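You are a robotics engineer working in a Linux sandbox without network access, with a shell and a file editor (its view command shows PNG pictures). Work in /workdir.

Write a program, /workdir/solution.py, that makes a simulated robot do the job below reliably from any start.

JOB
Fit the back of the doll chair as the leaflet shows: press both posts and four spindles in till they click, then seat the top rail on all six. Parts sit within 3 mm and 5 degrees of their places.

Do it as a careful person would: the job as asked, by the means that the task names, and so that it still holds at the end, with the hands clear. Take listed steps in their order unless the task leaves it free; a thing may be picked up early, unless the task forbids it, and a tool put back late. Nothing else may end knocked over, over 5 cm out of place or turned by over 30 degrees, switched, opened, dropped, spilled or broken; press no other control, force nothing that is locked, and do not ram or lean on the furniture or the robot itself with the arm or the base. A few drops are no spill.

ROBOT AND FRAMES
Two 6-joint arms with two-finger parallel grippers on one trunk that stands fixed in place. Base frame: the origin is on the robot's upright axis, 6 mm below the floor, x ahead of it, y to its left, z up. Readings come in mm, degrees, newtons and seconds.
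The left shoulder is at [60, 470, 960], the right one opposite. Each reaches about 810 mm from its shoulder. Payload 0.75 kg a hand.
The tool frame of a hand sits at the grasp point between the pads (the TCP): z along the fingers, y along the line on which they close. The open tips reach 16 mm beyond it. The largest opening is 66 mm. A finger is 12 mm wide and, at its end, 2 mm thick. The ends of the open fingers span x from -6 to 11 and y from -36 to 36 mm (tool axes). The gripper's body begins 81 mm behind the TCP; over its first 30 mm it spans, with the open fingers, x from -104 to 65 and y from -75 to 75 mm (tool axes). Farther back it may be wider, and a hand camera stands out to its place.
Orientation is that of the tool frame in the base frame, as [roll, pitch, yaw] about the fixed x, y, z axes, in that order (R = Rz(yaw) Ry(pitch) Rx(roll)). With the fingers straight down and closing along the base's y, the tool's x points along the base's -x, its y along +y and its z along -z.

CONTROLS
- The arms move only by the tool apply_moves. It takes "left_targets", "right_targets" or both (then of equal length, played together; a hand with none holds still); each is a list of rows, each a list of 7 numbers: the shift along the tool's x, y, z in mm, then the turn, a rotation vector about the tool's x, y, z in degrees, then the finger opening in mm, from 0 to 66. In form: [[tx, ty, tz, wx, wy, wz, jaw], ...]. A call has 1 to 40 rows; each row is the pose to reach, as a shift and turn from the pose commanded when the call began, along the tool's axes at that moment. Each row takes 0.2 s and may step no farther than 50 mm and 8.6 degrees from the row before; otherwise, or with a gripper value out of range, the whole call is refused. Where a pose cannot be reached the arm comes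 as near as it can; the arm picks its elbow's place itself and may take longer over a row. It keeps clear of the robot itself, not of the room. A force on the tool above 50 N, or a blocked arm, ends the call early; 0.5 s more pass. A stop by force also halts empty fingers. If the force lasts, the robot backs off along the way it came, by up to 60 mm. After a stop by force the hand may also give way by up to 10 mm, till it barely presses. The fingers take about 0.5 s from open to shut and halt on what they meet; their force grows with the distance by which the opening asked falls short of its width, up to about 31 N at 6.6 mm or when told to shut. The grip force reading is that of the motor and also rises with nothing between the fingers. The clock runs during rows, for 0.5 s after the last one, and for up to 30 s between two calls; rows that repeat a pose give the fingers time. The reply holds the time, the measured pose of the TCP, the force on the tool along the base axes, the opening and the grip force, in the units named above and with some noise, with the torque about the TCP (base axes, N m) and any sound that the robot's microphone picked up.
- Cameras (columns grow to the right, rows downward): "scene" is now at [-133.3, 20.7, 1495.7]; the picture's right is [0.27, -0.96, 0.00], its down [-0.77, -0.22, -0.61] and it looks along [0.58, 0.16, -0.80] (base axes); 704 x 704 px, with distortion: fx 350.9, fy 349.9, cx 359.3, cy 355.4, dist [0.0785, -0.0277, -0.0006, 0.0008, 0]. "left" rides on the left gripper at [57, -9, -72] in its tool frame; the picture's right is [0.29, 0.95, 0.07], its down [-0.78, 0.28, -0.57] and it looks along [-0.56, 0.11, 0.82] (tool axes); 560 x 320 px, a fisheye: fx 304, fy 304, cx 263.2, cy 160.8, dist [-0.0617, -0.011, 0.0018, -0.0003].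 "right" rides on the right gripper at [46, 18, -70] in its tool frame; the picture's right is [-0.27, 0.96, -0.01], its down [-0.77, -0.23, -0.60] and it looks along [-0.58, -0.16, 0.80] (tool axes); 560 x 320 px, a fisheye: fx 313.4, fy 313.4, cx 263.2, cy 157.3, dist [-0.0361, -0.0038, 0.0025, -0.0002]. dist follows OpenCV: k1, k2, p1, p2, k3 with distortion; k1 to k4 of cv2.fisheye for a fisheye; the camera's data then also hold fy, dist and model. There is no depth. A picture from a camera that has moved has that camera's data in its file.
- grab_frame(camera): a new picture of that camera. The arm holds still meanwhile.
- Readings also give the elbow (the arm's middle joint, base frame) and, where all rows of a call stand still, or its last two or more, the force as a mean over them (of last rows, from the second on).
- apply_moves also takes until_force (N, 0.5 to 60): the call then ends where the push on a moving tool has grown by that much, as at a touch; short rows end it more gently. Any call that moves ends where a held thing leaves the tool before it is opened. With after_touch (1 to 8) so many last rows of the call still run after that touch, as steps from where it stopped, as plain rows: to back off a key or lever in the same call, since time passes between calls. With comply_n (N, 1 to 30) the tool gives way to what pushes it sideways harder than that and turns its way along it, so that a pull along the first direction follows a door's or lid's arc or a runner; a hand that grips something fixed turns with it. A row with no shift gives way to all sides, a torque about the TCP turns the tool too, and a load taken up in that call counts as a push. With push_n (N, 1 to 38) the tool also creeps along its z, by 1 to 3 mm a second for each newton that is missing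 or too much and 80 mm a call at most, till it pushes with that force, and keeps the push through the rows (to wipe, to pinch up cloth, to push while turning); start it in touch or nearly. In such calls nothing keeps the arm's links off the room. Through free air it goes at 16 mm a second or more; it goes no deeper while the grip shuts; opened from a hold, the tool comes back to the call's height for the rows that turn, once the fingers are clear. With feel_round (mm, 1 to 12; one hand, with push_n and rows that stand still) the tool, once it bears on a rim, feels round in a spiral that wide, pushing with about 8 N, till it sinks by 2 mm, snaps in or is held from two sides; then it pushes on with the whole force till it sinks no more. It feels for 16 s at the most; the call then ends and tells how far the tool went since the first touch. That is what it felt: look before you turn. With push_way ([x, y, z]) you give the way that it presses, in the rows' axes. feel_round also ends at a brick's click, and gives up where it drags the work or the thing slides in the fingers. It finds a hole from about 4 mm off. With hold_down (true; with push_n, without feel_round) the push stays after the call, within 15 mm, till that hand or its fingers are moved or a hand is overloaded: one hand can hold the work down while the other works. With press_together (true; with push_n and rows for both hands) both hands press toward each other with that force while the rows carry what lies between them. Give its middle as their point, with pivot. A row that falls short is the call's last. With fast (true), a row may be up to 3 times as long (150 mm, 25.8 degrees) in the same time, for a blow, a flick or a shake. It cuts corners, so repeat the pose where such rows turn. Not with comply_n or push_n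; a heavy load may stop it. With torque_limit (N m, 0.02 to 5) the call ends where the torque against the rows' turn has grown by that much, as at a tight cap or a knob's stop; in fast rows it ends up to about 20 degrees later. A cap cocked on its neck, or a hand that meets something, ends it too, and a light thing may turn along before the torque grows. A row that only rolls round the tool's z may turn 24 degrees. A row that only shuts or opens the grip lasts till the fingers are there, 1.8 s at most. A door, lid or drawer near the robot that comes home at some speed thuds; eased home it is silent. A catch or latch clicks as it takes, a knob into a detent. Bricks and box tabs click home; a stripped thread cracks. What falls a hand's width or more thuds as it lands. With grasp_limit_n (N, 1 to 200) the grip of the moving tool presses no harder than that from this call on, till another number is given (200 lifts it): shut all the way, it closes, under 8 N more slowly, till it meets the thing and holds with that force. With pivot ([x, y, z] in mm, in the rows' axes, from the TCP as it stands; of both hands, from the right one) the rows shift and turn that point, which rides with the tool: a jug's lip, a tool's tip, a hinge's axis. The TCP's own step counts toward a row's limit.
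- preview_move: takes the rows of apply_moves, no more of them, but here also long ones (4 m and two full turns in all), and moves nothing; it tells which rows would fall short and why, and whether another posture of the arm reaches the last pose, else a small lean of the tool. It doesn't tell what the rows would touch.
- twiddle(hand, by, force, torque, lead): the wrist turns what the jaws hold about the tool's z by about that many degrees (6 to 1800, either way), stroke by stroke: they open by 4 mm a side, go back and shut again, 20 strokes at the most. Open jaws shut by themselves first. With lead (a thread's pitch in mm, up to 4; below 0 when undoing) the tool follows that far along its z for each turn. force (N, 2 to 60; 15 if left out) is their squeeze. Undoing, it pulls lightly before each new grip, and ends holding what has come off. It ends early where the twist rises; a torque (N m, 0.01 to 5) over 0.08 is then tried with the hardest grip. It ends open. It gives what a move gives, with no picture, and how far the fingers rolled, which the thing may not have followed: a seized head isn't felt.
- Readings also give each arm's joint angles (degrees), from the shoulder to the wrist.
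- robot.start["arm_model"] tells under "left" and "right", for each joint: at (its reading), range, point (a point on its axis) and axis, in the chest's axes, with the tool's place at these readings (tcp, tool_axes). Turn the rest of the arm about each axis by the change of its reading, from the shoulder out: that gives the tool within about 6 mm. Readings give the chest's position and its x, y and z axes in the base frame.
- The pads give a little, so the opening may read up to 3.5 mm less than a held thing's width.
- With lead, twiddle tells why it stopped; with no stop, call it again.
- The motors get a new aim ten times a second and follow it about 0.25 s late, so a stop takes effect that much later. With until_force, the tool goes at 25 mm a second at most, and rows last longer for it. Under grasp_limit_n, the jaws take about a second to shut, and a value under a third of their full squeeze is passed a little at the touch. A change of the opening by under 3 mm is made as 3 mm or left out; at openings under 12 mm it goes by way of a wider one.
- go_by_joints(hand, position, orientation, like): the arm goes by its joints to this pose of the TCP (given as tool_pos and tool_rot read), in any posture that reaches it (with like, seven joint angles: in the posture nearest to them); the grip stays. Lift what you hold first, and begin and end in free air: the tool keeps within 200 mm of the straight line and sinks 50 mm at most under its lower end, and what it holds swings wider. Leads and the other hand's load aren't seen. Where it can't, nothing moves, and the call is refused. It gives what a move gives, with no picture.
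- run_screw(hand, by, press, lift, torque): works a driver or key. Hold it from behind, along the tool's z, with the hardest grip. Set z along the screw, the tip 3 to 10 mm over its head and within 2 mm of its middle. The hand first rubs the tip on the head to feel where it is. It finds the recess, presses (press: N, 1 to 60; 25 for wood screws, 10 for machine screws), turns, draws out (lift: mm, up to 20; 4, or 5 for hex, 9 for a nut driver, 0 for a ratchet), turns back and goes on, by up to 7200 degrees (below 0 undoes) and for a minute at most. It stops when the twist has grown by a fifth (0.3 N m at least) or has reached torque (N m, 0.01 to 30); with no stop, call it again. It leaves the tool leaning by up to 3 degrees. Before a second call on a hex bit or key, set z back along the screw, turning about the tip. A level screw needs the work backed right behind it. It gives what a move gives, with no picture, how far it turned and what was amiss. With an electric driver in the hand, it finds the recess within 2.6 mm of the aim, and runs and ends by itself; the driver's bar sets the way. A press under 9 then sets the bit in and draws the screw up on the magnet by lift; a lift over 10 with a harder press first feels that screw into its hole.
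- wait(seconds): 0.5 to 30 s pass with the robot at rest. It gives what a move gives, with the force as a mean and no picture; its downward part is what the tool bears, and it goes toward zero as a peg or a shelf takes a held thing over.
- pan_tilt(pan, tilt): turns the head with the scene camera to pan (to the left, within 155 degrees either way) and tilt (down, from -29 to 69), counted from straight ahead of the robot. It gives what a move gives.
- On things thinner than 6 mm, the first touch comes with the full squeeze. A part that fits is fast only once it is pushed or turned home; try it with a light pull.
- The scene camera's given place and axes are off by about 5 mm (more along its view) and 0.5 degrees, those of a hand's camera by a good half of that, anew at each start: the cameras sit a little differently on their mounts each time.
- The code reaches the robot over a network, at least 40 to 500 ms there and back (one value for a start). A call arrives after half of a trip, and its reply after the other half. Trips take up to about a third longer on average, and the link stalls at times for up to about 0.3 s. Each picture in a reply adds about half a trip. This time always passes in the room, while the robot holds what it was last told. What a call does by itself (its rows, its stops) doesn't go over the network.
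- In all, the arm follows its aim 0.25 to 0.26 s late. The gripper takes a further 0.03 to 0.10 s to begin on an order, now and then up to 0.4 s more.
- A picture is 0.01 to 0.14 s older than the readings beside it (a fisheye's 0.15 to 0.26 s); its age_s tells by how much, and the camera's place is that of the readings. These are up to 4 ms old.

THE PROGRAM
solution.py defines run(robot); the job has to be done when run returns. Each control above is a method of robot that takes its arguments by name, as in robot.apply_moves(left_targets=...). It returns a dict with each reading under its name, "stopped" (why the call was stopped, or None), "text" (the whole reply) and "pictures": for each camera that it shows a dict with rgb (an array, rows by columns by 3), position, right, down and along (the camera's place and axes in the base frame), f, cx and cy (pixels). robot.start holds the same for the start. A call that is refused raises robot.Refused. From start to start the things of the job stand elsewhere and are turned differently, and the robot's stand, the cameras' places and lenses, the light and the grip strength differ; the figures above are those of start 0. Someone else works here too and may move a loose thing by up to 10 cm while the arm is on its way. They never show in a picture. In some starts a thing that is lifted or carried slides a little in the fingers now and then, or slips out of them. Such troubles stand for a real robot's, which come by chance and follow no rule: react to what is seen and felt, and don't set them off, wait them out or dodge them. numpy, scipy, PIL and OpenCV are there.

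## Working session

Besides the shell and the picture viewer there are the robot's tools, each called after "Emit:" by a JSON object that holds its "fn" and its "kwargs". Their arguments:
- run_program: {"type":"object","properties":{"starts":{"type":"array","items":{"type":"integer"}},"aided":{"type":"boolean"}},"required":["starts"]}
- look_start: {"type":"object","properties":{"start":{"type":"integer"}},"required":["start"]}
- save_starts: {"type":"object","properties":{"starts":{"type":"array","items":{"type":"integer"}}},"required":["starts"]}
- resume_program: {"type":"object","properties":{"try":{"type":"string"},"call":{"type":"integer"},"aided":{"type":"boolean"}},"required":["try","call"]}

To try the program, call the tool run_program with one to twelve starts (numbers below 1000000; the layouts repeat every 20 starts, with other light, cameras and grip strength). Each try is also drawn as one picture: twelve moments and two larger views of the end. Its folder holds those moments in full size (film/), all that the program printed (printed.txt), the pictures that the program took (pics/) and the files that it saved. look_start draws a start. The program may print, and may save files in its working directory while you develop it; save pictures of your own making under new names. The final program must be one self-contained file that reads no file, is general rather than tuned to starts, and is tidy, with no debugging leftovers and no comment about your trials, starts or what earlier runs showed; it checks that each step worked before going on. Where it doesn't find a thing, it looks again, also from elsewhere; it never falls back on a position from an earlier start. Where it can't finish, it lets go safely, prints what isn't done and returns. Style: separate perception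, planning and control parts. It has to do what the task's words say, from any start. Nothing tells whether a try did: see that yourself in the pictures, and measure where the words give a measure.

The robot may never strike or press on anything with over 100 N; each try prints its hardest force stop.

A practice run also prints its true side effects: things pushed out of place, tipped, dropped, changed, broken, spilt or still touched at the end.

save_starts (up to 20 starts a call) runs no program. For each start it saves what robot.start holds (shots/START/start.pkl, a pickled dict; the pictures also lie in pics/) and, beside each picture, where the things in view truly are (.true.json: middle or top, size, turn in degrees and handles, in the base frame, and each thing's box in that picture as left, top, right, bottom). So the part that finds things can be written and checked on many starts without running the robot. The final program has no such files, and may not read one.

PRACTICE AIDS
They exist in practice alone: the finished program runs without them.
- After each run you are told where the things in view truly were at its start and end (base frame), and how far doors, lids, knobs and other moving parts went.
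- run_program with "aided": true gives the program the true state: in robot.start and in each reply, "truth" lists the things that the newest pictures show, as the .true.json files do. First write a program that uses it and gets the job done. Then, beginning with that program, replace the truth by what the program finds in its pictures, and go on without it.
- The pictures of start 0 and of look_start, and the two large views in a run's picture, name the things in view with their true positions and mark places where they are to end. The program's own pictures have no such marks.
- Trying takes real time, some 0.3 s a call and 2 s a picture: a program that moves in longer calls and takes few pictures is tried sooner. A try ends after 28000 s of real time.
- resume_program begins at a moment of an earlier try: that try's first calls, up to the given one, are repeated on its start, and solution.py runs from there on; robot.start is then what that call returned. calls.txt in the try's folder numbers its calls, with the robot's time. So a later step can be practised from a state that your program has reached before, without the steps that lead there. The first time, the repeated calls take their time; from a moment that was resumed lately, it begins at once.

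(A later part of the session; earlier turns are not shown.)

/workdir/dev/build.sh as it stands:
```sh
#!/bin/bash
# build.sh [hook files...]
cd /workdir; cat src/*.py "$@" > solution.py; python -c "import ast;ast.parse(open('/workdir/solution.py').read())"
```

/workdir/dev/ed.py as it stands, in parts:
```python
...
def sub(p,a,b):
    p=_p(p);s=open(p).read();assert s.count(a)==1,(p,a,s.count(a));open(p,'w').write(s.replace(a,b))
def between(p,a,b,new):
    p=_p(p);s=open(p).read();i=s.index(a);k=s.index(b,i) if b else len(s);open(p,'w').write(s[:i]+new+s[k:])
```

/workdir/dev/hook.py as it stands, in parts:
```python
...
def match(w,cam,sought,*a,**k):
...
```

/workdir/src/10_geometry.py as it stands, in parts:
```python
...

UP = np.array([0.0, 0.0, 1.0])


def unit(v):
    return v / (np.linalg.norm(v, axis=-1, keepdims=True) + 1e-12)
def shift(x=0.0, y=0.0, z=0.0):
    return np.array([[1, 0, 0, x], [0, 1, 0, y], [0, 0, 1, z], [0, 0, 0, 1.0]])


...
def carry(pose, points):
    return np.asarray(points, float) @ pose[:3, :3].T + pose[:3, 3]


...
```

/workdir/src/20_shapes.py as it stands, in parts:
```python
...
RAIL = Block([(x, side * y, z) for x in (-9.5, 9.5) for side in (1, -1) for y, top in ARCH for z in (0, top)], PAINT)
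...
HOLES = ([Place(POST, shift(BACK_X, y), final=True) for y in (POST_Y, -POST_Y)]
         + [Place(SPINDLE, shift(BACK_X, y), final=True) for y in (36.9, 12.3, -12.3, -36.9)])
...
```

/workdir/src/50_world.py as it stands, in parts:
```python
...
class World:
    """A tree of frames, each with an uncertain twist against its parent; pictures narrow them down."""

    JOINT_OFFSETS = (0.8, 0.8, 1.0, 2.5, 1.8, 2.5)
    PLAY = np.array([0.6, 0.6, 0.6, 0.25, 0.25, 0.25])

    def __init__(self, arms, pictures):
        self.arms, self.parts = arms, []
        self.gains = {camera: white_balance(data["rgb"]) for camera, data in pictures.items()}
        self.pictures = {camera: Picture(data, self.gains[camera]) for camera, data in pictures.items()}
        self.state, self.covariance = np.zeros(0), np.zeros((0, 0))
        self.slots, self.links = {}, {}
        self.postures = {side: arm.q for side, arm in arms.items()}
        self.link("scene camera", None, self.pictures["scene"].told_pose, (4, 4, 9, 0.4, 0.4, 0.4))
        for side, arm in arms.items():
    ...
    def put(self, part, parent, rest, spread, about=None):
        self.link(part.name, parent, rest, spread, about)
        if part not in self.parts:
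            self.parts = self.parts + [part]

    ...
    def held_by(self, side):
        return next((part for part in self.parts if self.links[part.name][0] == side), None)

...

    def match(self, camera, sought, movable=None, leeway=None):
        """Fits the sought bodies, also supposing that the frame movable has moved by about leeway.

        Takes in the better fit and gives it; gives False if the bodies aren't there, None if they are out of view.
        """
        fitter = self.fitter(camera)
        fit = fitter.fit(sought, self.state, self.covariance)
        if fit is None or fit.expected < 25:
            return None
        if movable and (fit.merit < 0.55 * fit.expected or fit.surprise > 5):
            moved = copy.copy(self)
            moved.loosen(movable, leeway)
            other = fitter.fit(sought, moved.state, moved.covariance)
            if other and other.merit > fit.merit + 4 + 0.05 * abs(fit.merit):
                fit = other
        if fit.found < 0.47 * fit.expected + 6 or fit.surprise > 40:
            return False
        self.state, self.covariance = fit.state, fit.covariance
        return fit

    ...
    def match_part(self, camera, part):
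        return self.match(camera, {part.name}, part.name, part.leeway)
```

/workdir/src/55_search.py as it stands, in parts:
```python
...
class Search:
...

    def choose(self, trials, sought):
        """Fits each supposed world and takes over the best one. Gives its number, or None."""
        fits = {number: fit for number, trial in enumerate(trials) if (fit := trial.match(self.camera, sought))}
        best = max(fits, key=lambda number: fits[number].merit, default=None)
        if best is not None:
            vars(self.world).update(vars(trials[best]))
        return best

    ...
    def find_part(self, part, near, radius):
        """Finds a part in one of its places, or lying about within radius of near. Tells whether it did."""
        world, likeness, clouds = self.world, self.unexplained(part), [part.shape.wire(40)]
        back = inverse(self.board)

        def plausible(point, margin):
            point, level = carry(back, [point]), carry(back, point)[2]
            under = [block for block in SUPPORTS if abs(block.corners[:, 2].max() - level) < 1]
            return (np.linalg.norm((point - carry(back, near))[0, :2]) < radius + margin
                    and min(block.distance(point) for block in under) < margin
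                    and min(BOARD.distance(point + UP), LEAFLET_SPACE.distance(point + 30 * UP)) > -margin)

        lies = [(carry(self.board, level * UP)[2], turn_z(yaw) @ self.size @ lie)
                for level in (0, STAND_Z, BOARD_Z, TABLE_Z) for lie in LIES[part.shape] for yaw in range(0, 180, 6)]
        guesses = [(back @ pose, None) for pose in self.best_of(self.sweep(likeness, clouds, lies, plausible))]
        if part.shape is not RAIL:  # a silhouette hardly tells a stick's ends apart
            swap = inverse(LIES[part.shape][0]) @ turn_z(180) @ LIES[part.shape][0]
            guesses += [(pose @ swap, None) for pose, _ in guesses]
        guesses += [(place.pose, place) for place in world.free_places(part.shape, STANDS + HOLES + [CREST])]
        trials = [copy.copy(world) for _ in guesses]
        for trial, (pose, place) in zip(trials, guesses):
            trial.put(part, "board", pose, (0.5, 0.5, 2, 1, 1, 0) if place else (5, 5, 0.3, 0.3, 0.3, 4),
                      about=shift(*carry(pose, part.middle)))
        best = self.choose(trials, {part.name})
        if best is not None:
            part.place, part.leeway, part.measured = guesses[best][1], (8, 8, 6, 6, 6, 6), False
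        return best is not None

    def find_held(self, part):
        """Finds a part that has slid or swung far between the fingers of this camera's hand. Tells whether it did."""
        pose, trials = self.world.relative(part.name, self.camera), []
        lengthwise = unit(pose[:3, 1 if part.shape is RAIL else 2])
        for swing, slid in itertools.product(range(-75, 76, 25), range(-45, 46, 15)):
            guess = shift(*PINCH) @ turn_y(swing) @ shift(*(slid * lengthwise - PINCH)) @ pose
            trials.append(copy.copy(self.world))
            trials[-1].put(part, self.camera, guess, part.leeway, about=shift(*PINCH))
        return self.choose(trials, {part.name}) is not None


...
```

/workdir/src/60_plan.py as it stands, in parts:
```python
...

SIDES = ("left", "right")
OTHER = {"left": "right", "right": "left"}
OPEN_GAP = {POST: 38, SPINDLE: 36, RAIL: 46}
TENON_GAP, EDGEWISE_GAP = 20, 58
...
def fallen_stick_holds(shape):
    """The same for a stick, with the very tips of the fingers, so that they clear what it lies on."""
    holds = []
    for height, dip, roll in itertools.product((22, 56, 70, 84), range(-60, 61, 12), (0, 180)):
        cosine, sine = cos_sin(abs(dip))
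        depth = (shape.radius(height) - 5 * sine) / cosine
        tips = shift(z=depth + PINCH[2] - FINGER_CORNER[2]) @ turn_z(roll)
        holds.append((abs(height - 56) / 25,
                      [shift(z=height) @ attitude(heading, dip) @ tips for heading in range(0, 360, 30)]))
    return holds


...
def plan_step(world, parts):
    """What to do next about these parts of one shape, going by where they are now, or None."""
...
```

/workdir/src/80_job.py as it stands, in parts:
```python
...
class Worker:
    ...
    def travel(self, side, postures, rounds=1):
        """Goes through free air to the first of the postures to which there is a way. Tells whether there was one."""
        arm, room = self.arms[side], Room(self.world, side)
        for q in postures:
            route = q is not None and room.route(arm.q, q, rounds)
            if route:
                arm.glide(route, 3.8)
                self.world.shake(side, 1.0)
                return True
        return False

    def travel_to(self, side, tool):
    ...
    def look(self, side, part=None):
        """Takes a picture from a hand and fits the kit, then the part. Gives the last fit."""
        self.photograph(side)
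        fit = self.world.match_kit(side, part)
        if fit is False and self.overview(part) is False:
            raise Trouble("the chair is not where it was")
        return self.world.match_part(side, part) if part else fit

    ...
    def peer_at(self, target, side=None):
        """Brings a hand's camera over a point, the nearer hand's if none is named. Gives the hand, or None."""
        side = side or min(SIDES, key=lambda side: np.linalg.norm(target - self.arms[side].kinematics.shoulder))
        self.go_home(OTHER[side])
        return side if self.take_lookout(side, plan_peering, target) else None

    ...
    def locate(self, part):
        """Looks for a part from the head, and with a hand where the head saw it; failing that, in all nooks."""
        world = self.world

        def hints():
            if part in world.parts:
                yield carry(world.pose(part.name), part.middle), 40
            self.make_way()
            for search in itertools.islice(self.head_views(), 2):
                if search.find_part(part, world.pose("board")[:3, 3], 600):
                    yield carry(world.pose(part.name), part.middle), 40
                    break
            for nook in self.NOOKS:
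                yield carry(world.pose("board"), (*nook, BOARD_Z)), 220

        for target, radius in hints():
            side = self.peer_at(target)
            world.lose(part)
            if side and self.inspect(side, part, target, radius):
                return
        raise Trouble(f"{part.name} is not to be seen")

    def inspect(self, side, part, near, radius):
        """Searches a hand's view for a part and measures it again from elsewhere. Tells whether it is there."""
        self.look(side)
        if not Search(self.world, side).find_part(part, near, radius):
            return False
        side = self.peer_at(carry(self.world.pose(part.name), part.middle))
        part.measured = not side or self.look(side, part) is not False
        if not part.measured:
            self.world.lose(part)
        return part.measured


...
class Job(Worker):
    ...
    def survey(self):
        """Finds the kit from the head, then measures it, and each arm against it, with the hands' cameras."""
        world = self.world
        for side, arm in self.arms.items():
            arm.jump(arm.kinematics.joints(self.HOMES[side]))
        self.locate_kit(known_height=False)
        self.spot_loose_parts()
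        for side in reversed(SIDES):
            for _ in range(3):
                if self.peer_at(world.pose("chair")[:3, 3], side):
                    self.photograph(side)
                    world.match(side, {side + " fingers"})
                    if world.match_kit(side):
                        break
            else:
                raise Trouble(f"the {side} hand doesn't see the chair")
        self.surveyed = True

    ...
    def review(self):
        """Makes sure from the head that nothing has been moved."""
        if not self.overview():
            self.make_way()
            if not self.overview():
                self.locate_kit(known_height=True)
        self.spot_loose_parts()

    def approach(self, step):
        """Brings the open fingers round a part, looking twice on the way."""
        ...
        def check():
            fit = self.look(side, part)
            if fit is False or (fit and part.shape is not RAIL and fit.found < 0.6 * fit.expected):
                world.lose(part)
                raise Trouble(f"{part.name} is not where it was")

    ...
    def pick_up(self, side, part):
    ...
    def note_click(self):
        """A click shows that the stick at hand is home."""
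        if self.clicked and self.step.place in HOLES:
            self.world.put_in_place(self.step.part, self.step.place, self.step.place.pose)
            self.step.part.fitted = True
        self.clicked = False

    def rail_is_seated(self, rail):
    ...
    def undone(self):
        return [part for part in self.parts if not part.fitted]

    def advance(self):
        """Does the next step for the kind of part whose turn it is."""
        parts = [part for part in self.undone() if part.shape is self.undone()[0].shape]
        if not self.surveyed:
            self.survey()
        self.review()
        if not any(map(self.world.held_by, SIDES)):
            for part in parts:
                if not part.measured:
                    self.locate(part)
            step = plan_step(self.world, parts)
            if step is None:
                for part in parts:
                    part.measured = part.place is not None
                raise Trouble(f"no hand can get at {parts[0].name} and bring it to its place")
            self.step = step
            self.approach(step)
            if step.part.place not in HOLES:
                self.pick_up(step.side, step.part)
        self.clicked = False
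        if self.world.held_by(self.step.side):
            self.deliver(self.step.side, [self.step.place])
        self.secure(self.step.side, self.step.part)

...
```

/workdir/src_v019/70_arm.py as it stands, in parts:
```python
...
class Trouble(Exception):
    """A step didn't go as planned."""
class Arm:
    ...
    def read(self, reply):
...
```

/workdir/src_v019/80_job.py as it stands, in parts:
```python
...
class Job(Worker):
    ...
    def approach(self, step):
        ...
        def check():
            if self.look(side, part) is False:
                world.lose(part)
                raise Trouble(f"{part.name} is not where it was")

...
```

```bash
cd /workdir && cat dev/ed.py dev/hook.py dev/fault.py dev/summ.py; ls runs | tail -30; ls dev
```

```text
import glob
def _p(p): return glob.glob(f'/workdir/src/{p}*')[0] if p[0].isdigit() else '/workdir/'+p
def sub(p,a,b):
    p=_p(p);s=open(p).read();assert s.count(a)==1,(p,a,s.count(a));open(p,'w').write(s.replace(a,b))
def between(p,a,b,new):
    p=_p(p);s=open(p).read();i=s.index(a);k=s.index(b,i) if b else len(s);open(p,'w').write(s[:i]+new+s[k:])


# ---------------------------------------------------------------- development hooks
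import sys, pickle, time, traceback
np.set_printoptions(precision=2, suppress=True, linewidth=220)
class H: n=0; log=[]; truth=[]; depth=0; job=None; t=0; quiet=False; cpu=0
def _pl(p): return None if p is None else 'C' if p is CREST else 'h%d'%[0,5,1,2,3,4][HOLES.index(p)] if p in HOLES else 's%d'%STANDS.index(p) if p in STANDS else 'r%d'%RESTS.index(p)
_ALL=HOLES+STANDS+RESTS+[CREST,None]
def _short(a):
    if isinstance(a,Place): return _pl(a)
    if isinstance(a,list) and a and isinstance(a[0],(Part,Place)): return ','.join(map(_short,a))
    if callable(a): return getattr(a,'__name__','f')
    if isinstance(a,Step): return f"Step({a.part.name},{_pl(a.place)},{a.side},z{a.grasp[2,3]:.0f} y{a.grasp[1,3]:.0f} d{angle_between(a.grasp[:3,2],UP)-90:.0f} c{a.cost:.1f})"
    if isinstance(a,Part): return a.name
    if isinstance(a,np.ndarray): return str(a[:3,3].round(1)) if a.shape==(4,4) else str(a.round(1).tolist()) if a.size<7 else '..'
    if not isinstance(a,Fit) and isinstance(a,(list,tuple)) and len(a) and isinstance(a[0],np.ndarray): return '..'
    if isinstance(a,Fit): return f"fit {a.found:.0f}/{a.expected:.0f} s{a.surprise:.1f}"
    return str(a)[:70]
_out=open('trace.txt','w')
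def _say(*a): print('  '*H.depth+' '.join(map(str,a)),file=_out,flush=True)
def _trace(cls,name):
    f=getattr(cls,name)
    def g(self,*a,**k):
        _say(f'> {name}',*map(_short,a),f'[#{H.n} t{H.t:.0f}]');H.depth+=1
        try:
            r=f(self,*a,**k)
            if r is not None:_say('=',_short(r))
            return r
        except Exception as e:
            if not getattr(e,'told',0):_say('!!',repr(e));e.told=1
            raise
        finally: H.depth-=1
    setattr(cls,name,g)
def _overlay(w,cam,name):
    pic=w.pictures[cam];ft=w.fitter(cam);M=ft.poses_at(w.state)
    m=Marks(pic,ft.bodies,{b.name for b in ft.bodies}-{'stand','legs','left hand','right hand',OTHER.get(cam,'')+' fingers'},M,M[None]*0,np.zeros(11))
    F=2;im=cv2.resize(np.clip(pic.rgb,0,255).astype(np.uint8)[...,::-1],None,fx=F,fy=F,interpolation=cv2.INTER_CUBIC)
    if m.edge_count:
        m.search(3);o,f=m.match(np.zeros((1,len(m.pixels))),1.)
        for u,k in zip(m.pixels,f[0]>.3):cv2.circle(im,(int(((u[0]+.5)*F-.5)*8),int(((u[1]+.5)*F-.5)*8)),8,(0,255,0) if k else (0,0,255),-1,cv2.LINE_AA,3)
    cv2.imwrite(name,im if cam=='scene' else im[::-1,::-1])
def _truth(w,part):
    kind={POST:'back post',SPINDLE:'spindle',RAIL:'top rail'}[part.shape];P=w.pose(part.name)
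    c=carry(P,[0,0,19 if part.shape is RAIL else STICK/2])
    t=min((x for x in H.truth if x['name']==kind),key=lambda x:np.linalg.norm(c-x['centre']),default=None)
    return '' if t is None else f"err {(c-t['centre']).round(1)} tilt {angle_between(P[:3,2],UP):.1f}/{t.get('tilt')}"
class _Robot:
    def __init__(s,r): s.r=r;s.start=r.start;s.Refused=r.Refused
    def __getattr__(s,name):
        def call(**k):
            d=getattr(s.r,name)(**k);H.n+=1;H.t=d.get('t',H.t)
            t=d.get('truth') or [];t=t['things'] if isinstance(t,dict) else t
            if name=='grab_frame':H.truth=t
            H.log.append((H.n,name,k,{a:b for a,b in d.items() if a not in('pictures','text')},{c:{a:b for a,b in p.items() if a!='rgb'} for c,p in (d.get('pictures') or {}).items()}))
            if name=='grab_frame':cv2.imwrite(f'p{H.n:03d}.png',np.asarray(d['pictures'][k['camera']]['rgb'],np.uint8)[...,::-1])
            else:
                h=k.get('hand') or ('left' if 'left_targets' in k else 'right')
                extra=[l for l in d['text'].split('\n') if l.strip() and not l.startswith(('t:','left_','right_','chest','head','left joints','right joints'))]
                _say(f'#{H.n}',h[0],len(k.get(h+'_targets',[])),'t',d['t'],'F',d.get(h+'_mean force',d[h+'_contact_force']),'gap',d[h+'_finger_gap'],'z',d[h+'_tool_pos'][2],d['stopped'] or '',extra or '')
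            return d
        return call
def _snap(w):
    return dict(state=w.state,cov=w.covariance.astype(np.float64),slots=dict(w.slots),links=w.links,postures=w.postures,gaps={h:a.gap for h,a in w.arms.items()},gains=w.gains,parts=[{k:_ALL.index(v) if k=='place' else v for k,v in vars(p).items() if k!='shape'} for p in w.parts])
_take=World.take_picture
def take_picture(w,cam,data):
    _take(w,cam,data);H.log.append((H.n,'world',cam,_snap(w)))
World.take_picture=take_picture
_match=World.match
def match(w,cam,sought,*a,**k):
    t=time.process_time();f=_match(w,cam,sought,*a,**k);t=time.process_time()-t
    if H.job is not None and w is not H.job.world and cam=='scene' and sys._getframe(1).f_code.co_name in('match_kit','spot_loose_parts'):_say(f'#{H.n} scene check',len(sought),_short(f))
    if H.job is not None and w is H.job.world:
        part=next((p for p in w.parts if {p.name}==set(sought)),None);more=''
        if part:
            more=_truth(w,part);par=w.links[part.name][0]
            if par in SIDES:
                M=w.relative(part.name,par);ax=unit(M[:3,2]);z=carry(inverse(M),PINCH)[2];o=carry(M,[0,0,z])-PINCH;more+=f' pinch z{z:.1f} y{o[1]:.1f} d{o@np.cross([0,1,0],ax):.1f} dip {np.degrees(np.arctan2(-ax[2],-ax[0])):.1f} {np.degrees(ax[1]):.1f}'
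            C=w.relative(part.name,'chair');m=carry(C,part.mates)
            if par in SIDES or part.place not in STANDS:
                tgt=min((carry(p.pose@turn_z(a),part.mates) for p in HOLES+STANDS+[CREST] for a in (0,180) if p.shape is part.shape),key=lambda t:np.linalg.norm(t-m))
                more+=f" miss {(m-tgt).round(1).tolist()} lean {np.degrees(C[:2,2]).round(1)} doubt {w.doubt(w.slopes(part.name,'chair',part.mates)):.2f}"
        elif 'seat' in sought:
            B=w.pose('board');c=[x for x in H.truth if x['name']=='doll chair']
            more=f"board {B[:3,3].round(1)} {bearing(B[:3,0]):.1f} {np.linalg.norm(B[:3,0]):.4f} chair {w.state[w.slots['chair']][[0,1,5]].round(1)} play {w.state[w.slots[cam]].round(1) if cam in SIDES else ''}"+(f" err {(carry(w.pose('chair'),[-1.6,0,0])-[*c[0]['centre'][:2],c[0]['foot_top_z'][1]]).round(1)}" if c else '')
        _say(f'#{H.n} {cam}',part.name if part else 'kit' if 'seat' in sought else sought,_short(f),more,f'({t:.1f}s)')
        _overlay(w,cam,f'o{H.n:03d}_{cam}.jpg')
    return f
World.match=match
for _c in (Worker,Job,Search):
    for _n,_f in list(vars(_c).items()):
        if callable(_f) and not isinstance(_f,(staticmethod,type)) and _n not in ('__init__','call','photograph','look','check_holds','gets_home','watch_held','head_views','overview','take_lookout','note_click','persist','undone','holding','misses','travel_to','on_level','outlines','sweep','unexplained','choose') and (_c,_n)!=(Search,'slide'): _trace(_c,_n)
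_init=Worker.__init__
def init(self,robot):
    _init(self,robot);H.job=self
Worker.__init__=init
_run=run
def run(robot):
    try: _run(_Robot(robot))
    except Exception as e: traceback.print_exc(file=_out);_out.flush();print('EXC',repr(e))
    finally:
        print('END calls',H.n,'t',H.t,'cpu',round(time.process_time()));pickle.dump(H.log,open('log.pkl','wb'))
_sink=Arm.sink
def sink(a,depth):
    w=H.job.world;p=w.held_by(a.side);m=lambda:carry(w.relative(p.name,'chair'),p.mates).mean(axis=0);q,b=a.q,m();_sink(a,depth);_say('SINK',a.side,f'{depth:.1f}',(m()-b).round(1),(a.q-q).round(2))
Arm.sink=sink
_route=Room.route
def route(room,start,goal,rounds):
    t=time.process_time();r=_route(room,start,goal,rounds);t=time.process_time()-t
    H.log.append((H.n,'route',room.side,_snap(H.job.world),start,goal,r))
    if r is None:
        g=[room.gaps(q,room.gap).min(axis=0) for q in (start,goal)]
        _say('NOROUTE',room.side,start,goal,[(room.names[x.argmin()],round(float(x.min()),1)) for x in g],f'{t:.1f}s')
    elif t>1.0:_say('SLOWROUTE',len(r),f'{t:.1f}s')
    return r
Room.route=route

# ---------------------------------------------------------------- fault injection (development only)
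import json
def _layout(start):
    t=start['truth'];t=t['things'] if isinstance(t,dict) else t
    c=lambda t:np.array([x for x in t if x['name']=='doll chair'][0]['centre'][:2])
    return min(range(20),key=lambda k:np.linalg.norm(c(t)-c(json.load(open(f'/workdir/shots/{k}/pics/000_scene.true.json'))['things'])))
class Fa: plan={};count={}
def _due(name):
    Fa.count[name]=Fa.count.get(name,0)+1;f=Fa.plan.get(f'{name}{Fa.count[name]}')
    if f:_say('FAULT',name,f)
    return f
def _act(j,side,f):
    w=j.world;a=j.arms[side]
    if f[0]=='drop':
        if len(f)>1:j.slide(side,shift(z=f[1][2])@w.pose(side));j.slide(side,shift(*f[1][:2])@w.pose(side))
        a.grip(64);a.play([a.command]*4);w.lose(w.held_by(side));raise Trouble('dropped')
    if f[0]=='fly': Fa.fly=(side,f[1])
    if f[0]=='slide':   # the belief is wrong by this twist about the pinch
        w.state=w.state.copy();w.state[w.slots[w.held_by(side).name]]+=f[1]
    if f[0]=='move':
        w.state=w.state.copy();w.state[w.slots[f[1]][[0,1,5]]]+=f[2]
    if f[0]=='stop':
        a.finish(j.call('apply_moves',**{side+'_targets':[[*(a.kinematics.tool(a.command)[2,:3]*-d),0,0,0,a.jaw] for d in range(8,200,8)]}),a.command)
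def _wrap(name,after=False):
    f=getattr(Job,name)
    def g(j,*a,**k):
        side=a[0].side if isinstance(a[0],Step) else a[0];x=_due(name)
        if x and x[0]=='skip':return
        if x and not after:_act(j,side,x)
        r=f(j,*a,**k)
        if x and after:_act(j,side,x)
        return r
    setattr(Job,name,g)
for _n in ('check_grasp','approach','bring','enter','press','press_on_shoulder'):_wrap(_n)
Fa.fly=None
_play=Arm.play
def play(a,commands):
    if Fa.fly and Fa.fly[0]==a.side and len(commands)>Fa.fly[1]+3:
        n=Fa.fly[1];Fa.fly=None;back=inverse(a.kinematics.tool(a.command));C=commands[:n+2]+commands[n+1:n+2]*3
        rows=[to_twist(back@a.kinematics.tool(q)).tolist()+[0. if k<n-1 else 50.] for k,q in enumerate(C)];a.jaw=50.
        a.finish(a.call('apply_moves',**{a.side+'_targets':rows}),C[-1]);w=H.job.world;w.lose(w.held_by(a.side));raise Trouble('dropped')
    _play(a,commands)
Arm.play=play
_run2=run
def run(robot):
    Fa.plan=eval(open('/workdir/dev/faults.txt').read()).get(_layout(robot.start),{});_run2(robot)
import sys,re,glob,os
for d in sorted(glob.glob(f'/workdir/runs/{sys.argv[1]}*'),key=lambda d:int(d.split('start')[-1])):
    T=open(d+'/trace.txt').read();out=[]
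    segs=T.split('> approach ')
    for s in segs[1:]:
        m=re.match(r'Step\((\w+) (\w+),(\w+),(\w)\w+,z(\d+) y(-?\d+) d(-?\d+) c([\d.]+)',s)
        pr=s.split('> press ')[1:];F=''
        for p in pr:
            ls=re.findall(r'F \[[^\]]*, ([-\d.]+)\] gap \S+ z ([\d.]+)(.*)',re.split('> |= ',p)[0])
            if ls:F+=f" F{max(float(l[0]) for l in ls):.0f}"
        e=len(re.findall(r'\] 0.3 \[#',s))
        out.append(f"{m[4].upper()}{m[1][0]}{m[2][0]}>{m[3]} w{s.count('> watch')}"+(f" e{e}" if e!=1 else '')+F+''.join('*' if 'snap' in h else f'({h})' for h in re.findall(r'heard: ([^\']*)',s))+(f" X{len(re.findall(r'#.* False ',s))}" if re.search(r'#.* False ',s) else '')+('!'*s.count('!!')))
    print(d.split('start')[-1],f"X{segs[0].count(' False ')}",'|'.join(out))
019_start36016
019_start37018
019_start38019
019_start39012
019_start40013
019_start41002
019_start42005
020_start31001
020_start33009
020_start38019
020_start42005
021_start42005
021_start43001
021_start44019
021_start45005
021_start46009
021_start47018
021_start48000
021_start49003
021_start50006
021_start51007
021_start52012
021_start53013
022_start0
022_start10
022_start11
022_start2
022_start4
022_start45005
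022_start9
a1.py
a10.py
a11.py
a12.py
a13.py
a2.py
a3.py
a4.py
a5.py
a6.py
a7.py
a8.py
a9.py
b1.py
b2.py
b3.py
ba.pkl
ba.py
base0.py
base1.py
build.sh
c1.py
c10.py
c11.py
c2.py
c3.py
c4.py
c5.py
c6.py
c7.py
c8.py
c9.py
cam.py
e1.py
e2.py
e3.py
e4.py
e5.py
e6.py
e7.py
ed.py
err0.pkl
fault.py
faults.txt
fing.py
hard.pkl
hook.py
jumps.py
kin.py
land.py
lib.py
off.py
r1.py
r2.py
r3.py
r4.py
r5.py
r6.py
reach.py
res.pkl
res.py
show.sh
summ.py
tile.py
wl.py
x0.py
x1.py
x2.py
x3.py
x4.py
```

```bash
cd /workdir && cp -r src src_v022 && cat > /tmp/e.py <<'EOF'
import sys; sys.path.insert(0,'/workdir/dev')
from ed import *
sub('60','itertools.product((22, 56, 70, 84), range(-60, 61, 12), (0, 180))','itertools.product((52, 62, 73, 84), range(-60, 61, 12), (0, 180))')
sub('50','''    PLAY = np.array([0.6, 0.6, 0.6, 0.25, 0.25, 0.25])
''','''    PLAY = np.array([0.6, 0.6, 0.6, 0.25, 0.25, 0.25])
    SHARE, STRICT_SHARE = 0.47, 0.57  # how much of an outline has to be found; more than one flank where in doubt
''')
sub('50','def match(self, camera, sought, movable=None, leeway=None):','def match(self, camera, sought, movable=None, leeway=None, share=SHARE):')
sub('50','fit.found < 0.47 * fit.expected + 6','fit.found < share * fit.expected + 6')
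sub('50','''        return self.match(camera, {part.name}, part.name, part.leeway)
''','''        sure = part.shape is RAIL or part in map(self.held_by, SIDES)
        return self.match(camera, {part.name}, part.name, part.leeway, self.SHARE if sure else self.STRICT_SHARE)
''')
sub('60','''SIDES = ("left", "right")
OTHER = {"left": "right", "right": "left"}
''','')
sub('10','''UP = np.array([0.0, 0.0, 1.0])
''','''UP = np.array([0.0, 0.0, 1.0])
SIDES = ("left", "right")
OTHER = {"left": "right", "right": "left"}
''')
sub('55','def choose(self, trials, sought):','def choose(self, trials, sought, share=World.SHARE):')
sub('55','''        fits = {number: fit for number, trial in enumerate(trials) if (fit := trial.match(self.camera, sought))}
''','''        fits = {number: fit for number, trial in enumerate(trials)
                if (fit := trial.match(self.camera, sought, share=share))}
''')
between('55','''        trials = [copy.copy(world) for _ in guesses]
''','''    def find_held''','''        level_share = World.SHARE if part.shape is RAIL or self.camera == "scene" else World.STRICT_SHARE
        for lean, share in ((0.3, level_share), (7.0, World.STRICT_SHARE)):
            trials = [copy.copy(world) for _ in guesses]
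            for trial, (pose, place) in zip(trials, guesses):
                trial.put(part, "board", pose, (0.5, 0.5, 2, 1, 1, 0) if place else (5, 5, lean, lean, lean, 4),
                          about=shift(*carry(pose, part.middle)))
            best = self.choose(trials, {part.name}, share)
            if best is not None:
                part.place, part.leeway, part.measured = guesses[best][1], (8, 8, 6, 6, 6, 6), False
                return True
        return False

''')
sub('80','''        """Looks for a part from the head, and with a hand where the head saw it; failing that, in all nooks."""
''','''        """Looks for a part from the head, and with a hand where the head saw it; failing that, in all nooks.

        Tells whether it was found.
        """
''')
sub('80','''                return
        raise Trouble(f"{part.name} is not to be seen")
''','''                return True
        return False
''')
sub('80','''        side = self.peer_at(carry(self.world.pose(part.name), part.middle))
        part.measured = not side or self.look(side, part) is not False
''','''        for _ in range(3):
            side = self.peer_at(carry(self.world.pose(part.name), part.middle))
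            fit = self.look(side, part) if side else True
            if fit is not None:
                break
        part.measured = bool(fit)
''')
sub('80','''            fit = self.look(side, part)
            if fit is False or (fit and part.shape is not RAIL and fit.found < 0.6 * fit.expected):
''','''            if self.look(side, part) is False:
''')
between('80','''    def advance(self):''','''        self.clicked = False
        if self.world.held_by(self.step.side):''','''    def choose_step(self):
        """Finds the parts of the kind whose turn it is, and plans what to do next about them."""
        due = [part for part in self.undone() if part.shape is self.undone()[0].shape]
        found = [part for part in due if part.measured or self.locate(part)]
        if not found:
            raise Trouble(f"{due[0].name} is not to be seen")
        step = plan_step(self.world, found)
        if step is None:
            for part in found:
                part.measured = part.place is not None
            raise Trouble(f"no hand can get at {found[0].name} and bring it to its place")
        return step

    def advance(self):
        """Does the next step, or goes on with the one for which a part is still in a hand."""
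        if not self.surveyed:
            self.survey()
        self.review()
        if not any(map(self.world.held_by, SIDES)):
            self.step = self.choose_step()
            self.approach(self.step)
            if self.step.part.place not in HOLES:
                self.pick_up(self.step.side, self.step.part)
''')
EOF
python /tmp/e.py && dev/build.sh dev/hook.py dev/fault.py && awk 'length>120' src/*.py | wc -l; grep -h "spindle\|post" runs/021*/trace.txt | grep -B0 " fit " | head -0; python - <<'EOF'
import re,glob
# genuine fits of sticks not in a hand (approach), as (found-6)/expected
v=[]
for f in glob.glob('/workdir/runs/0[12][1490]*/trace.txt'):
    T=open(f).read()
    for s in T.split('> approach ')[1:]:
        s=re.split(r'> pick_up|!!',s)[0]
        for m in re.finditer(r'(left|right) (post|spindle) \d fit (\d+)/(\d+)',s): v.append(((int(m[3])-6)/int(m[4]),int(m[3]),int(m[4]),f.split('/')[-2]))
v.sort();print(len(v));print([(round(a,2),b,c,d) for a,b,c,d in v[:12]])
EOF
```

```text
0
336
[(0.5, 69, 126, '021_start51007'), (0.61, 96, 148, '014_start13000'), (0.66, 105, 151, '020_start33009'), (0.67, 111, 156, '014_start23013'), (0.68, 101, 140, '021_start53013'), (0.68, 108, 150, '014_start20014'), (0.68, 105, 145, '014_start14002'), (0.68, 106, 146, '014_start14002'), (0.69, 61, 80, '021_start50006'), (0.69, 102, 139, '021_start46009'), (0.7, 106, 143, '014_start17007'), (0.7, 127, 172, '021_start49003')]
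```

Emit:
{"fn": "run_program", "kwargs": {"starts": [4,11,0,9,2,10], "aided": true}}

```text
start 4: the program ran to its end; ended at 868 s after 307 calls; force stops 0; side effects: none; picture: runs/023_start4/film.png
truly, at the start (base frame, mm): top rail middle [473.0, 282.0, 773.0], turned -100.0 degrees; back post middle [362.0, 331.0, 819.0], turned -57.0 degrees; back post middle [357.0, 252.0, 819.0], turned 16.0 degrees; spindle middle [331.0, -104.0, 819.0], turned -24.0 degrees; spindle middle [325.0, -183.0, 819.0], turned -179.0 degrees; spindle middle [430.0, -111.0, 819.0], turned 138.0 degrees; spindle middle [424.0, -191.0, 819.0], turned 70.0 degrees; doll chair middle [432.0, 58.0, 809.0], turned -94.0 degrees; chair work board middle [412.0, 59.0, 752.0], turned -94.0 degrees
truly, at the end (base frame, mm): top rail middle [474.0, 282.0, 773.0], turned -100.0 degrees; back post middle [410.0, 59.0, 874.0], turned -65.0 degrees; back post middle [494.0, 121.0, 913.0], turned 76.0 degrees; spindle middle [331.0, -104.0, 819.0], turned -24.0 degrees; spindle middle [325.0, -183.0, 819.0], turned -179.0 degrees; spindle middle [430.0, -111.0, 819.0], turned 138.0 degrees; spindle middle [424.0, -191.0, 819.0], turned 70.0 degrees; doll chair middle [432.0, 58.0, 809.0], turned -94.0 degrees
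Trouble: dropped.
Trouble: post 1 is not where it was.
Trouble: post 1 is not to be seen.
Trouble: post 1 is not to be seen.
Trouble: post 1 is not to be seen.
Trouble: post 1 is not to be seen.
Trouble: post 1 is not to be seen.
Trouble: post 1 is not to be seen.
Trouble: post 1 is not to be seen.
Not fitted: post 1, spindle 1, spindle 2, spindle 3, spindle 4, top rail.
END calls 307 t 867.6 cpu 111

start 11: the program ran to its end; ended at 767 s after 410 calls; force stops 0; side effects: none; picture: runs/023_start11/film.png
truly, at the start (base frame, mm): top rail middle [458.0, 314.0, 786.0], turned 94.0 degrees; back post middle [328.0, 349.0, 830.0], turned 19.0 degrees; back post middle [331.0, 272.0, 830.0], turned -50.0 degrees; spindle middle [347.0, -75.0, 830.0], turned -71.0 degrees; spindle middle [351.0, -152.0, 830.0], turned 24.0 degrees; spindle middle [444.0, -71.0, 830.0], turned -93.0 degrees; spindle middle [447.0, -148.0, 830.0], turned -51.0 degrees; doll chair middle [426.0, 93.0, 820.0], turned -87.0 degrees; chair work board middle [407.0, 92.0, 765.0], turned -87.0 degrees
truly, at the end (base frame, mm): top rail middle [458.0, 314.0, 786.0], turned 94.0 degrees; back post middle [487.0, 29.0, 922.0], turned 89.0 degrees; back post middle [482.0, 160.0, 922.0], turned -26.0 degrees; spindle middle [374.0, -41.0, 786.0], turned -8.0 degrees; spindle middle [486.0, 57.0, 922.0], turned 37.0 degrees; spindle middle [444.0, -71.0, 830.0], turned -93.0 degrees; spindle middle [448.0, -148.0, 830.0], turned -51.0 degrees; doll chair middle [428.0, 92.0, 821.0], turned -87.0 degrees; folded teal t-shirt middle [436.0, -605.0, 776.0]; chair work board middle [408.0, 91.0, 765.0], turned -87.0 degrees
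Trouble: dropped.
Trouble: spindle 1 hasn't gone home.
Trouble: spindle 1 hasn't gone home.
Trouble: spindle 1 hasn't gone home.
Trouble: spindle 1 hasn't gone home.
Trouble: spindle 1 hasn't gone home.
Trouble: spindle 1 hasn't gone home.
Trouble: spindle 1 hasn't gone home.
Trouble: spindle 1 hasn't gone home.
Not fitted: spindle 1, spindle 3, spindle 4, top rail.
END calls 410 t 766.8 cpu 77

start 0: the program ran to its end; ended at 1225 s after 524 calls; force stops 0; side effects: none; picture: runs/023_start0/film.png
truly, at the start (base frame, mm): top rail middle [431.0, 339.0, 785.0], turned 84.0 degrees; back post middle [310.0, 364.0, 829.0], turned 92.0 degrees; back post middle [330.0, 290.0, 829.0], turned -105.0 degrees; spindle middle [417.0, -43.0, 829.0], turned 3.0 degrees; spindle middle [436.0, -117.0, 829.0], turned 164.0 degrees; spindle middle [509.0, -18.0, 829.0], turned 107.0 degrees; spindle middle [528.0, -92.0, 829.0], turned 23.0 degrees; doll chair middle [459.0, 136.0, 819.0], turned -75.0 degrees; folded teal t-shirt middle [597.0, -523.0, 775.0]; folded teal t-shirt middle [605.0, -522.0, 756.0]; chair work board middle [440.0, 132.0, 764.0], turned -75.0 degrees
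truly, at the end (base frame, mm): top rail middle [446.0, 334.0, 785.0], turned 83.0 degrees; back post middle [545.0, 81.0, 920.0], turned 150.0 degrees; back post middle [514.0, 208.0, 920.0], turned -27.0 degrees; spindle middle [539.0, 108.0, 920.0], turned 2.0 degrees; spindle middle [439.0, -46.0, 790.0], turned -162.0 degrees; spindle middle [533.0, 133.0, 920.0], turned 84.0 degrees; spindle middle [521.0, 181.0, 920.0], turned 81.0 degrees; doll chair middle [473.0, 131.0, 822.0], turned -76.0 degrees; chair work board middle [453.0, 126.0, 764.0], turned -76.0 degrees
Trouble: dropped.
Trouble: spindle 2 is not between the fingers.
Trouble: spindle 2 is not where it was.
Trouble: spindle 2 is not between the fingers.
Trouble: no hand can get at spindle 2 and bring it to its place.
Trouble: spindle 2 hasn't gone home.
Trouble: spindle 2 hasn't gone home.
Trouble: spindle 2 hasn't gone home.
Trouble: spindle 2 hasn't gone home.
Trouble: spindle 2 hasn't gone home.
Trouble: stopped in row 4 (left hand): the held thing left the tool; the commanded pose is now the measured one.
Trouble: spindle 2 hasn't gone home.
Not fitted: spindle 2, top rail.
END calls 524 t 1224.3 cpu 160

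start 9: the program ran to its end; ended at 235 s after 109 calls; force stops 0; side effects: none; picture: runs/023_start9/film.png
truly, at the start (base frame, mm): top rail middle [450.0, 289.0, 786.0], turned 87.0 degrees; back post middle [322.0, 334.0, 831.0], turned -154.0 degrees; back post middle [337.0, 258.0, 831.0], turned 124.0 degrees; spindle middle [402.0, -83.0, 831.0], turned 143.0 degrees; spindle middle [417.0, -159.0, 831.0], turned 67.0 degrees; spindle middle [497.0, -65.0, 831.0], turned 156.0 degrees; spindle middle [511.0, -141.0, 831.0], turned 113.0 degrees; doll chair middle [456.0, 94.0, 820.0], turned -79.0 degrees; chair work board middle [438.0, 91.0, 765.0], turned -79.0 degrees; folded teal t-shirt middle [585.0, -576.0, 776.0]; folded teal t-shirt middle [592.0, -572.0, 756.0]
truly, at the end (base frame, mm): top rail middle [450.0, 289.0, 786.0], turned 87.0 degrees; back post middle [524.0, 40.0, 922.0], turned -96.0 degrees; back post middle [387.0, 187.0, 775.0], turned 71.0 degrees; spindle middle [402.0, -83.0, 831.0], turned 143.0 degrees; spindle middle [417.0, -159.0, 831.0], turned 67.0 degrees; spindle middle [497.0, -65.0, 831.0], turned 156.0 degrees; spindle middle [511.0, -141.0, 831.0], turned 113.0 degrees; doll chair middle [457.0, 94.0, 821.0], turned -79.0 degrees; chair work board middle [438.0, 91.0, 765.0], turned -79.0 degrees
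Trouble: dropped.
Trouble: no hand can get at post 2 and bring it to its place.
Trouble: no hand can get at post 2 and bring it to its place.
Trouble: no hand can get at post 2 and bring it to its place.
Trouble: no hand can get at post 2 and bring it to its place.
Trouble: no hand can get at post 2 and bring it to its place.
Trouble: no hand can get at post 2 and bring it to its place.
Trouble: no hand can get at post 2 and bring it to its place.
Not fitted: post 2, spindle 1, spindle 2, spindle 3, spindle 4, top rail.
END calls 109 t 234.5 cpu 45

start 2: the program ran to its end; ended at 687 s after 345 calls; force stops 0; side effects: none; picture: runs/023_start2/film.png
truly, at the start (base frame, mm): top rail middle [419.0, 337.0, 781.0], turned -74.0 degrees; back post middle [292.0, 363.0, 827.0], turned 136.0 degrees; back post middle [300.0, 284.0, 827.0], turned -44.0 degrees; spindle middle [339.0, -71.0, 827.0], turned 161.0 degrees; spindle middle [347.0, -150.0, 827.0], turned -19.0 degrees; spindle middle [437.0, -61.0, 827.0], turned -69.0 degrees; spindle middle [446.0, -140.0, 827.0], turned -119.0 degrees; doll chair middle [409.0, 106.0, 817.0], turned -84.0 degrees; chair work board middle [390.0, 104.0, 759.0], turned -84.0 degrees
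truly, at the end (base frame, mm): top rail middle [467.0, 111.0, 990.0], turned -84.0 degrees; back post middle [474.0, 45.0, 921.0], turned -171.0 degrees; back post middle [460.0, 179.0, 921.0], turned 27.0 degrees; spindle middle [471.0, 74.0, 921.0], turned 158.0 degrees; spindle middle [465.0, 125.0, 921.0], turned -2.0 degrees; spindle middle [468.0, 99.0, 921.0], turned -2.0 degrees; spindle middle [463.0, 151.0, 921.0], turned -78.0 degrees; doll chair middle [410.0, 106.0, 817.0], turned -84.0 degrees; chair work board middle [390.0, 104.0, 759.0], turned -84.0 degrees; folded teal t-shirt middle [430.0, -609.0, 770.0]
Trouble: dropped.
All six sticks have clicked home and the top rail is seated.
END calls 345 t 686.5 cpu 95

start 10: the program ran to its end; ended at 901 s after 369 calls; force stops 0; side effects: none; picture: runs/023_start10/film.png
truly, at the start (base frame, mm): top rail middle [432.0, 290.0, 776.0], turned 180.0 degrees; back post middle [300.0, 324.0, 820.0], turned -133.0 degrees; back post middle [306.0, 248.0, 820.0], turned 2.0 degrees; spindle middle [334.0, -96.0, 820.0], turned -159.0 degrees; spindle middle [340.0, -172.0, 820.0], turned -164.0 degrees; spindle middle [429.0, -88.0, 820.0], turned -159.0 degrees; spindle middle [436.0, -164.0, 820.0], turned 149.0 degrees; doll chair middle [407.0, 73.0, 810.0], turned -85.0 degrees; chair work board middle [387.0, 72.0, 755.0], turned -85.0 degrees; chair leaflet middle [663.0, -48.0, 866.0], turned -85.0 degrees
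truly, at the end (base frame, mm): top rail middle [432.0, 290.0, 776.0], turned 180.0 degrees; back post middle [467.0, 13.0, 911.0], turned -63.0 degrees; back post middle [457.0, 143.0, 911.0], turned 72.0 degrees; spindle middle [459.0, 115.0, 911.0], turned -138.0 degrees; spindle middle [461.0, 90.0, 911.0], turned -136.0 degrees; spindle middle [403.0, -43.0, 790.0], turned 170.0 degrees; spindle middle [463.0, 66.0, 911.0], turned 115.0 degrees; doll chair middle [407.0, 73.0, 811.0], turned -85.0 degrees
Trouble: dropped.
Trouble: no hand can get at spindle 3 and bring it to its place.
Trouble: no hand can get at spindle 3 and bring it to its place.
Trouble: no hand can get at spindle 3 and bring it to its place.
Trouble: no hand can get at spindle 3 and bring it to its place.
Trouble: no hand can get at spindle 3 and bring it to its place.
Trouble: no hand can get at spindle 3 and bring it to its place.
Trouble: spindle 3 is not between the fingers.
Not fitted: spindle 3, top rail.
END calls 369 t 900.5 cpu 169
```

```bash
cd /workdir && grep -v '^ *#[0-9]* [lr] [0-9]* t\|> slide\|> travel\|> go_home\|> settle\|= True\|make_way' runs/023_start4/trace.txt | sed -n '/FAULT/,$p' | cut -c1-190 | head -70
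```

```text
      FAULT bring ('fly', 7)
      > bring left h5 [ 53.7 -64.8   0. ] [#19 t44]
          !! Trouble('dropped')
  > recover [#20 t48]
  > advance [#22 t50]
    > review [#22 t50]
      #23 scene check 6 fit 435/468 s2.4
      > spot_loose_parts [#23 t50]
        > find_part post 1 [427.4, 59.5, 867.2] 450 [#23 t50]
        #23 scene check 1 fit 113/124 s1.8
    > choose_step [#23 t50]
      > locate post 1 [#23 t50]
        > peer_at [392.4, 240.3, 765.4] [#23 t50]
          = left
        > inspect left post 1 [392.4, 240.3, 765.4] 40 [#25 t56]
          #26 left kit fit 136/156 s2.5 board [427.6  59.5 867.3] -4.3 1.0350 chair [ 0.5 -0.1  0.1] play [-0.1 -0.1  0.2  0.  -0.  -0. ] err [-5.5  1.5  2.3] (0.2s)
          > find_part post 1 [392.4, 240.3, 765.4] 40 [#26 t56]
          > peer_at [391.1, 240.6, 765.3] [#26 t56]
            = left
          #28 left kit fit 281/356 s7.6 board [427.6  59.6 867.1] -4.2 1.0359 chair [ 0.6 -0.1  0.1] play [-0.3  0.1  0.1  0.   0.  -0. ] err [-5.4  1.6  2.1] (0.3s)
          #28 left post 1 fit 57/69 s3.1 err [-5.4  2.3  3. ] tilt 91.8/91 miss [[28.9, -27.5, 5.1]] lean [ 10.4 -56.3] doubt 0.57 (0.1s)
      = Step(post 2,h0,left,z56 y0 d56 c0.5)
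    > approach Step(post 2,h0,left,z56 y0 d56 c0.5) [#28 t62]
      #31 left kit fit 143/175 s5.5 board [427.7  59.6 867. ] -4.2 1.0366 chair [ 0.6 -0.1  0.1] play [-0.  -0.   0.3  0.1  0.1 -0. ] err [-5.4  1.5  2. ] (0.3s)
      #31 left post 2 fit 77/79 s1.9 err [-6.   1.6  3. ] tilt 0.2/0 (0.0s)
      #33 left kit fit 77/87 s2.5 board [427.6  59.5 867.1] -4.2 1.0357 chair [ 0.5 -0.1  0.1] play [ 0.1 -0.2  0.4  0.1  0.  -0.1] err [-5.5  1.5  2.1] (0.2s)
      #33 left post 2 fit 130/145 s1.5 err [-6.   1.5  2.7] tilt 0.1/0 (0.0s)
    > pick_up left post 2 [#34 t74]
      #37 left kit None board [427.9  59.4 866.7] -4.2 1.0369 chair [ 0.5 -0.1  0.1] play [ 0.1 -0.2  0.1  0.1  0.  -0. ] err [-5.2  1.3  1.7] (0.0s)
      #37 left post 2 fit 60/61 s0.9 err [-5.2  0.9  2.8] tilt 0.8/0 pinch z56.6 y0.0 d-0.2 dip 55.5 0.4 miss [[0.5, 1.4, 35.7]] lean [-0.2 -0.8] doubt 1.11 (0.0s)
    > deliver left h0 [#37 t79]
      > bring left h0 [53.7 64.8  0. ] [#37 t79]
        > check_grasp left h0 [53.7 64.8  0. ] [#38 t84]
          #39 left kit fit 114/114 s1.7 board [427.8  59.5 866.7] -4.1 1.0367 chair [ 0.5 -0.1  0.1] play [ 0.2 -0.4  0.3  0.1  0.  -0.1] err [-5.3  1.5  1.7] (0.1s)
          #39 left post 2 fit 57/60 s0.2 err [-4.9  1.2  2.5] tilt 0.8/0 pinch z56.5 y0.1 d-0.1 dip 55.2 0.4 miss [[-55.8, 19.0, 30.0]] lean [ 0.8 -0.1] doubt 1.05 (0.0s)
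      > enter left h0 [53.7 64.8  0. ] [#40 t88]
        > measure left h0 [53.7 64.8  0. ] [#40 t88]
          > check_grasp left h0 [53.7 64.8  0. ] [#40 t88]
            #41 left kit fit 71/71 s0.7 board [428.2  59.3 866.6] -4.1 1.0378 chair [ 0.5 -0.1  0.1] play [ 0.2 -0.4  0.2  0.1  0.  -0.1] err [-4.9  1.3  1.6] (0.1s)
            #41 left post 2 fit 57/60 s0.1 err [-4.3  1.8  2.4] tilt 0.4/1 pinch z56.5 y0.1 d-0.0 dip 55.1 0.5 miss [[-1.8, 1.2, 20.4]] lean [0.4 0. ] doubt 0.93 (0.0s)
          > watch right post 2 .. [#41 t88]
            #43 right kit fit 126/140 s2.0 board [429.6  60.4 866.2] -4.0 1.0378 chair [ 0.5 -0.1  0.1] play [ 0.2  0.   0.   0.  -0.1 -0. ] err [-3.6  2.4  1.2] (0.1s)
            #43 right post 2 fit 68/71 s4.4 err [-3.4  3.3  1.2] tilt 0.4/1 pinch z56.7 y0.0 d-0.2 dip 55.8 0.3 miss [[-1.0, 1.1, 19.9]] lean [-0.4  0.2] doubt 0.40 (0.1s)
            = fit 68/71 s4.4
        #46 right kit fit 122/125 s0.8 board [430.4  60.4 865.8] -3.9 1.0398 chair [ 0.5 -0.1  0.1] play [ 0.2  0.1  0.   0.  -0.1 -0. ] err [-2.8  2.4  0.8] (0.1s)
        #46 right post 2 fit 67/70 s0.9 err [-2.6  3.1  0.9] tilt 0.2/0 pinch z56.7 y0.0 d-0.3 dip 55.8 0.4 miss [[0.2, 0.1, 14.9]] lean [-0.1  0.1] doubt 0.40 (0.0s)
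        SINK left 9.1 [-0.6  0.5 -6.5] [-0.02  0.78 -0.14  0.12  0.08 -0.14]
        #49 right kit fit 122/124 s0.4 board [430.6  60.3 865.7] -3.9 1.0403 chair [ 0.5 -0.1  0.1] play [ 0.2  0.1  0.   0.  -0.1 -0. ] err [-2.6  2.4  0.7] (0.1s)
        #49 right post 2 fit 50/58 s0.9 err [-2.4  3.   1.1] tilt 0.1/0 pinch z56.9 y0.1 d-0.4 dip 55.8 0.2 miss [[0.2, 0.3, 3.7]] lean [-0.  -0.1] doubt 0.76 (0.1s)
      > press left [490.4 124.3 931.7] 11 [#49 t102]
      > let_go left h0 [53.7 64.8  0. ] [#52 t106]
    > secure left post 2 [#53 t108]
      > press_on_shoulder left post 2 [#54 t114]
        > press left [489.1 124.9 981. ] 40 [#57 t119]
      > back_off left [#63 t126]
  > advance [#64 t129]
    > review [#64 t129]
      #65 scene check 6 fit 418/436 s2.6
      > spot_loose_parts [#65 t129]
        #65 scene check 1 fit 36/44 s0.6
        #65 scene check 1 fit 116/124 s1.7
    > choose_step [#65 t129]
      = Step(post 1,r23,left,z82 y0 d-24 c26.9)
    > approach Step(post 1,r23,left,z82 y0 d-24 c26.9) [#65 t129]
      #68 left kit fit 90/93 s16.8 board [430.7  60.7 865.7] -3.9 1.0413 chair [0.5 0.4 0.1] play [-0.7 -0.1  0.3 -0.  -0.   0. ] err [-2.4  3.2  0.7] (0.2s)
      #68 left post 1 fit 43/46 s2.7 err [-3.5  3.5  1. ] tilt 91.7/91 miss [[28.9, -28.4, 5.2]] lean [ 10.4 -56.3] doubt 1.09 (0.1s)
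      #70 left kit None board [430.7  60.5 865.6] -3.9 1.0413 chair [0.5 0.5 0.1] play [-0.2 -0.1  0.1 -0.   0.   0. ] err [-2.4  3.1  0.6] (0.0s)
      #70 left post 1 fit 79/82 s0.2 err [-3.4  1.  -0.5] tilt 91.3/91 miss [[29.3, -30.8, 3.4]] lean [ 10.2 -56.4] doubt 1.33 (0.1s)
    > pick_up left post 1 [#72 t150]
      #75 left kit None board [430.7  60.5 865.6] -3.9 1.0414 chair [0.5 0.5 0.1] play [-0.2 -0.1  0.1 -0.   0.   0. ] err [-2.4  3.1  0.6] (0.0s)
```

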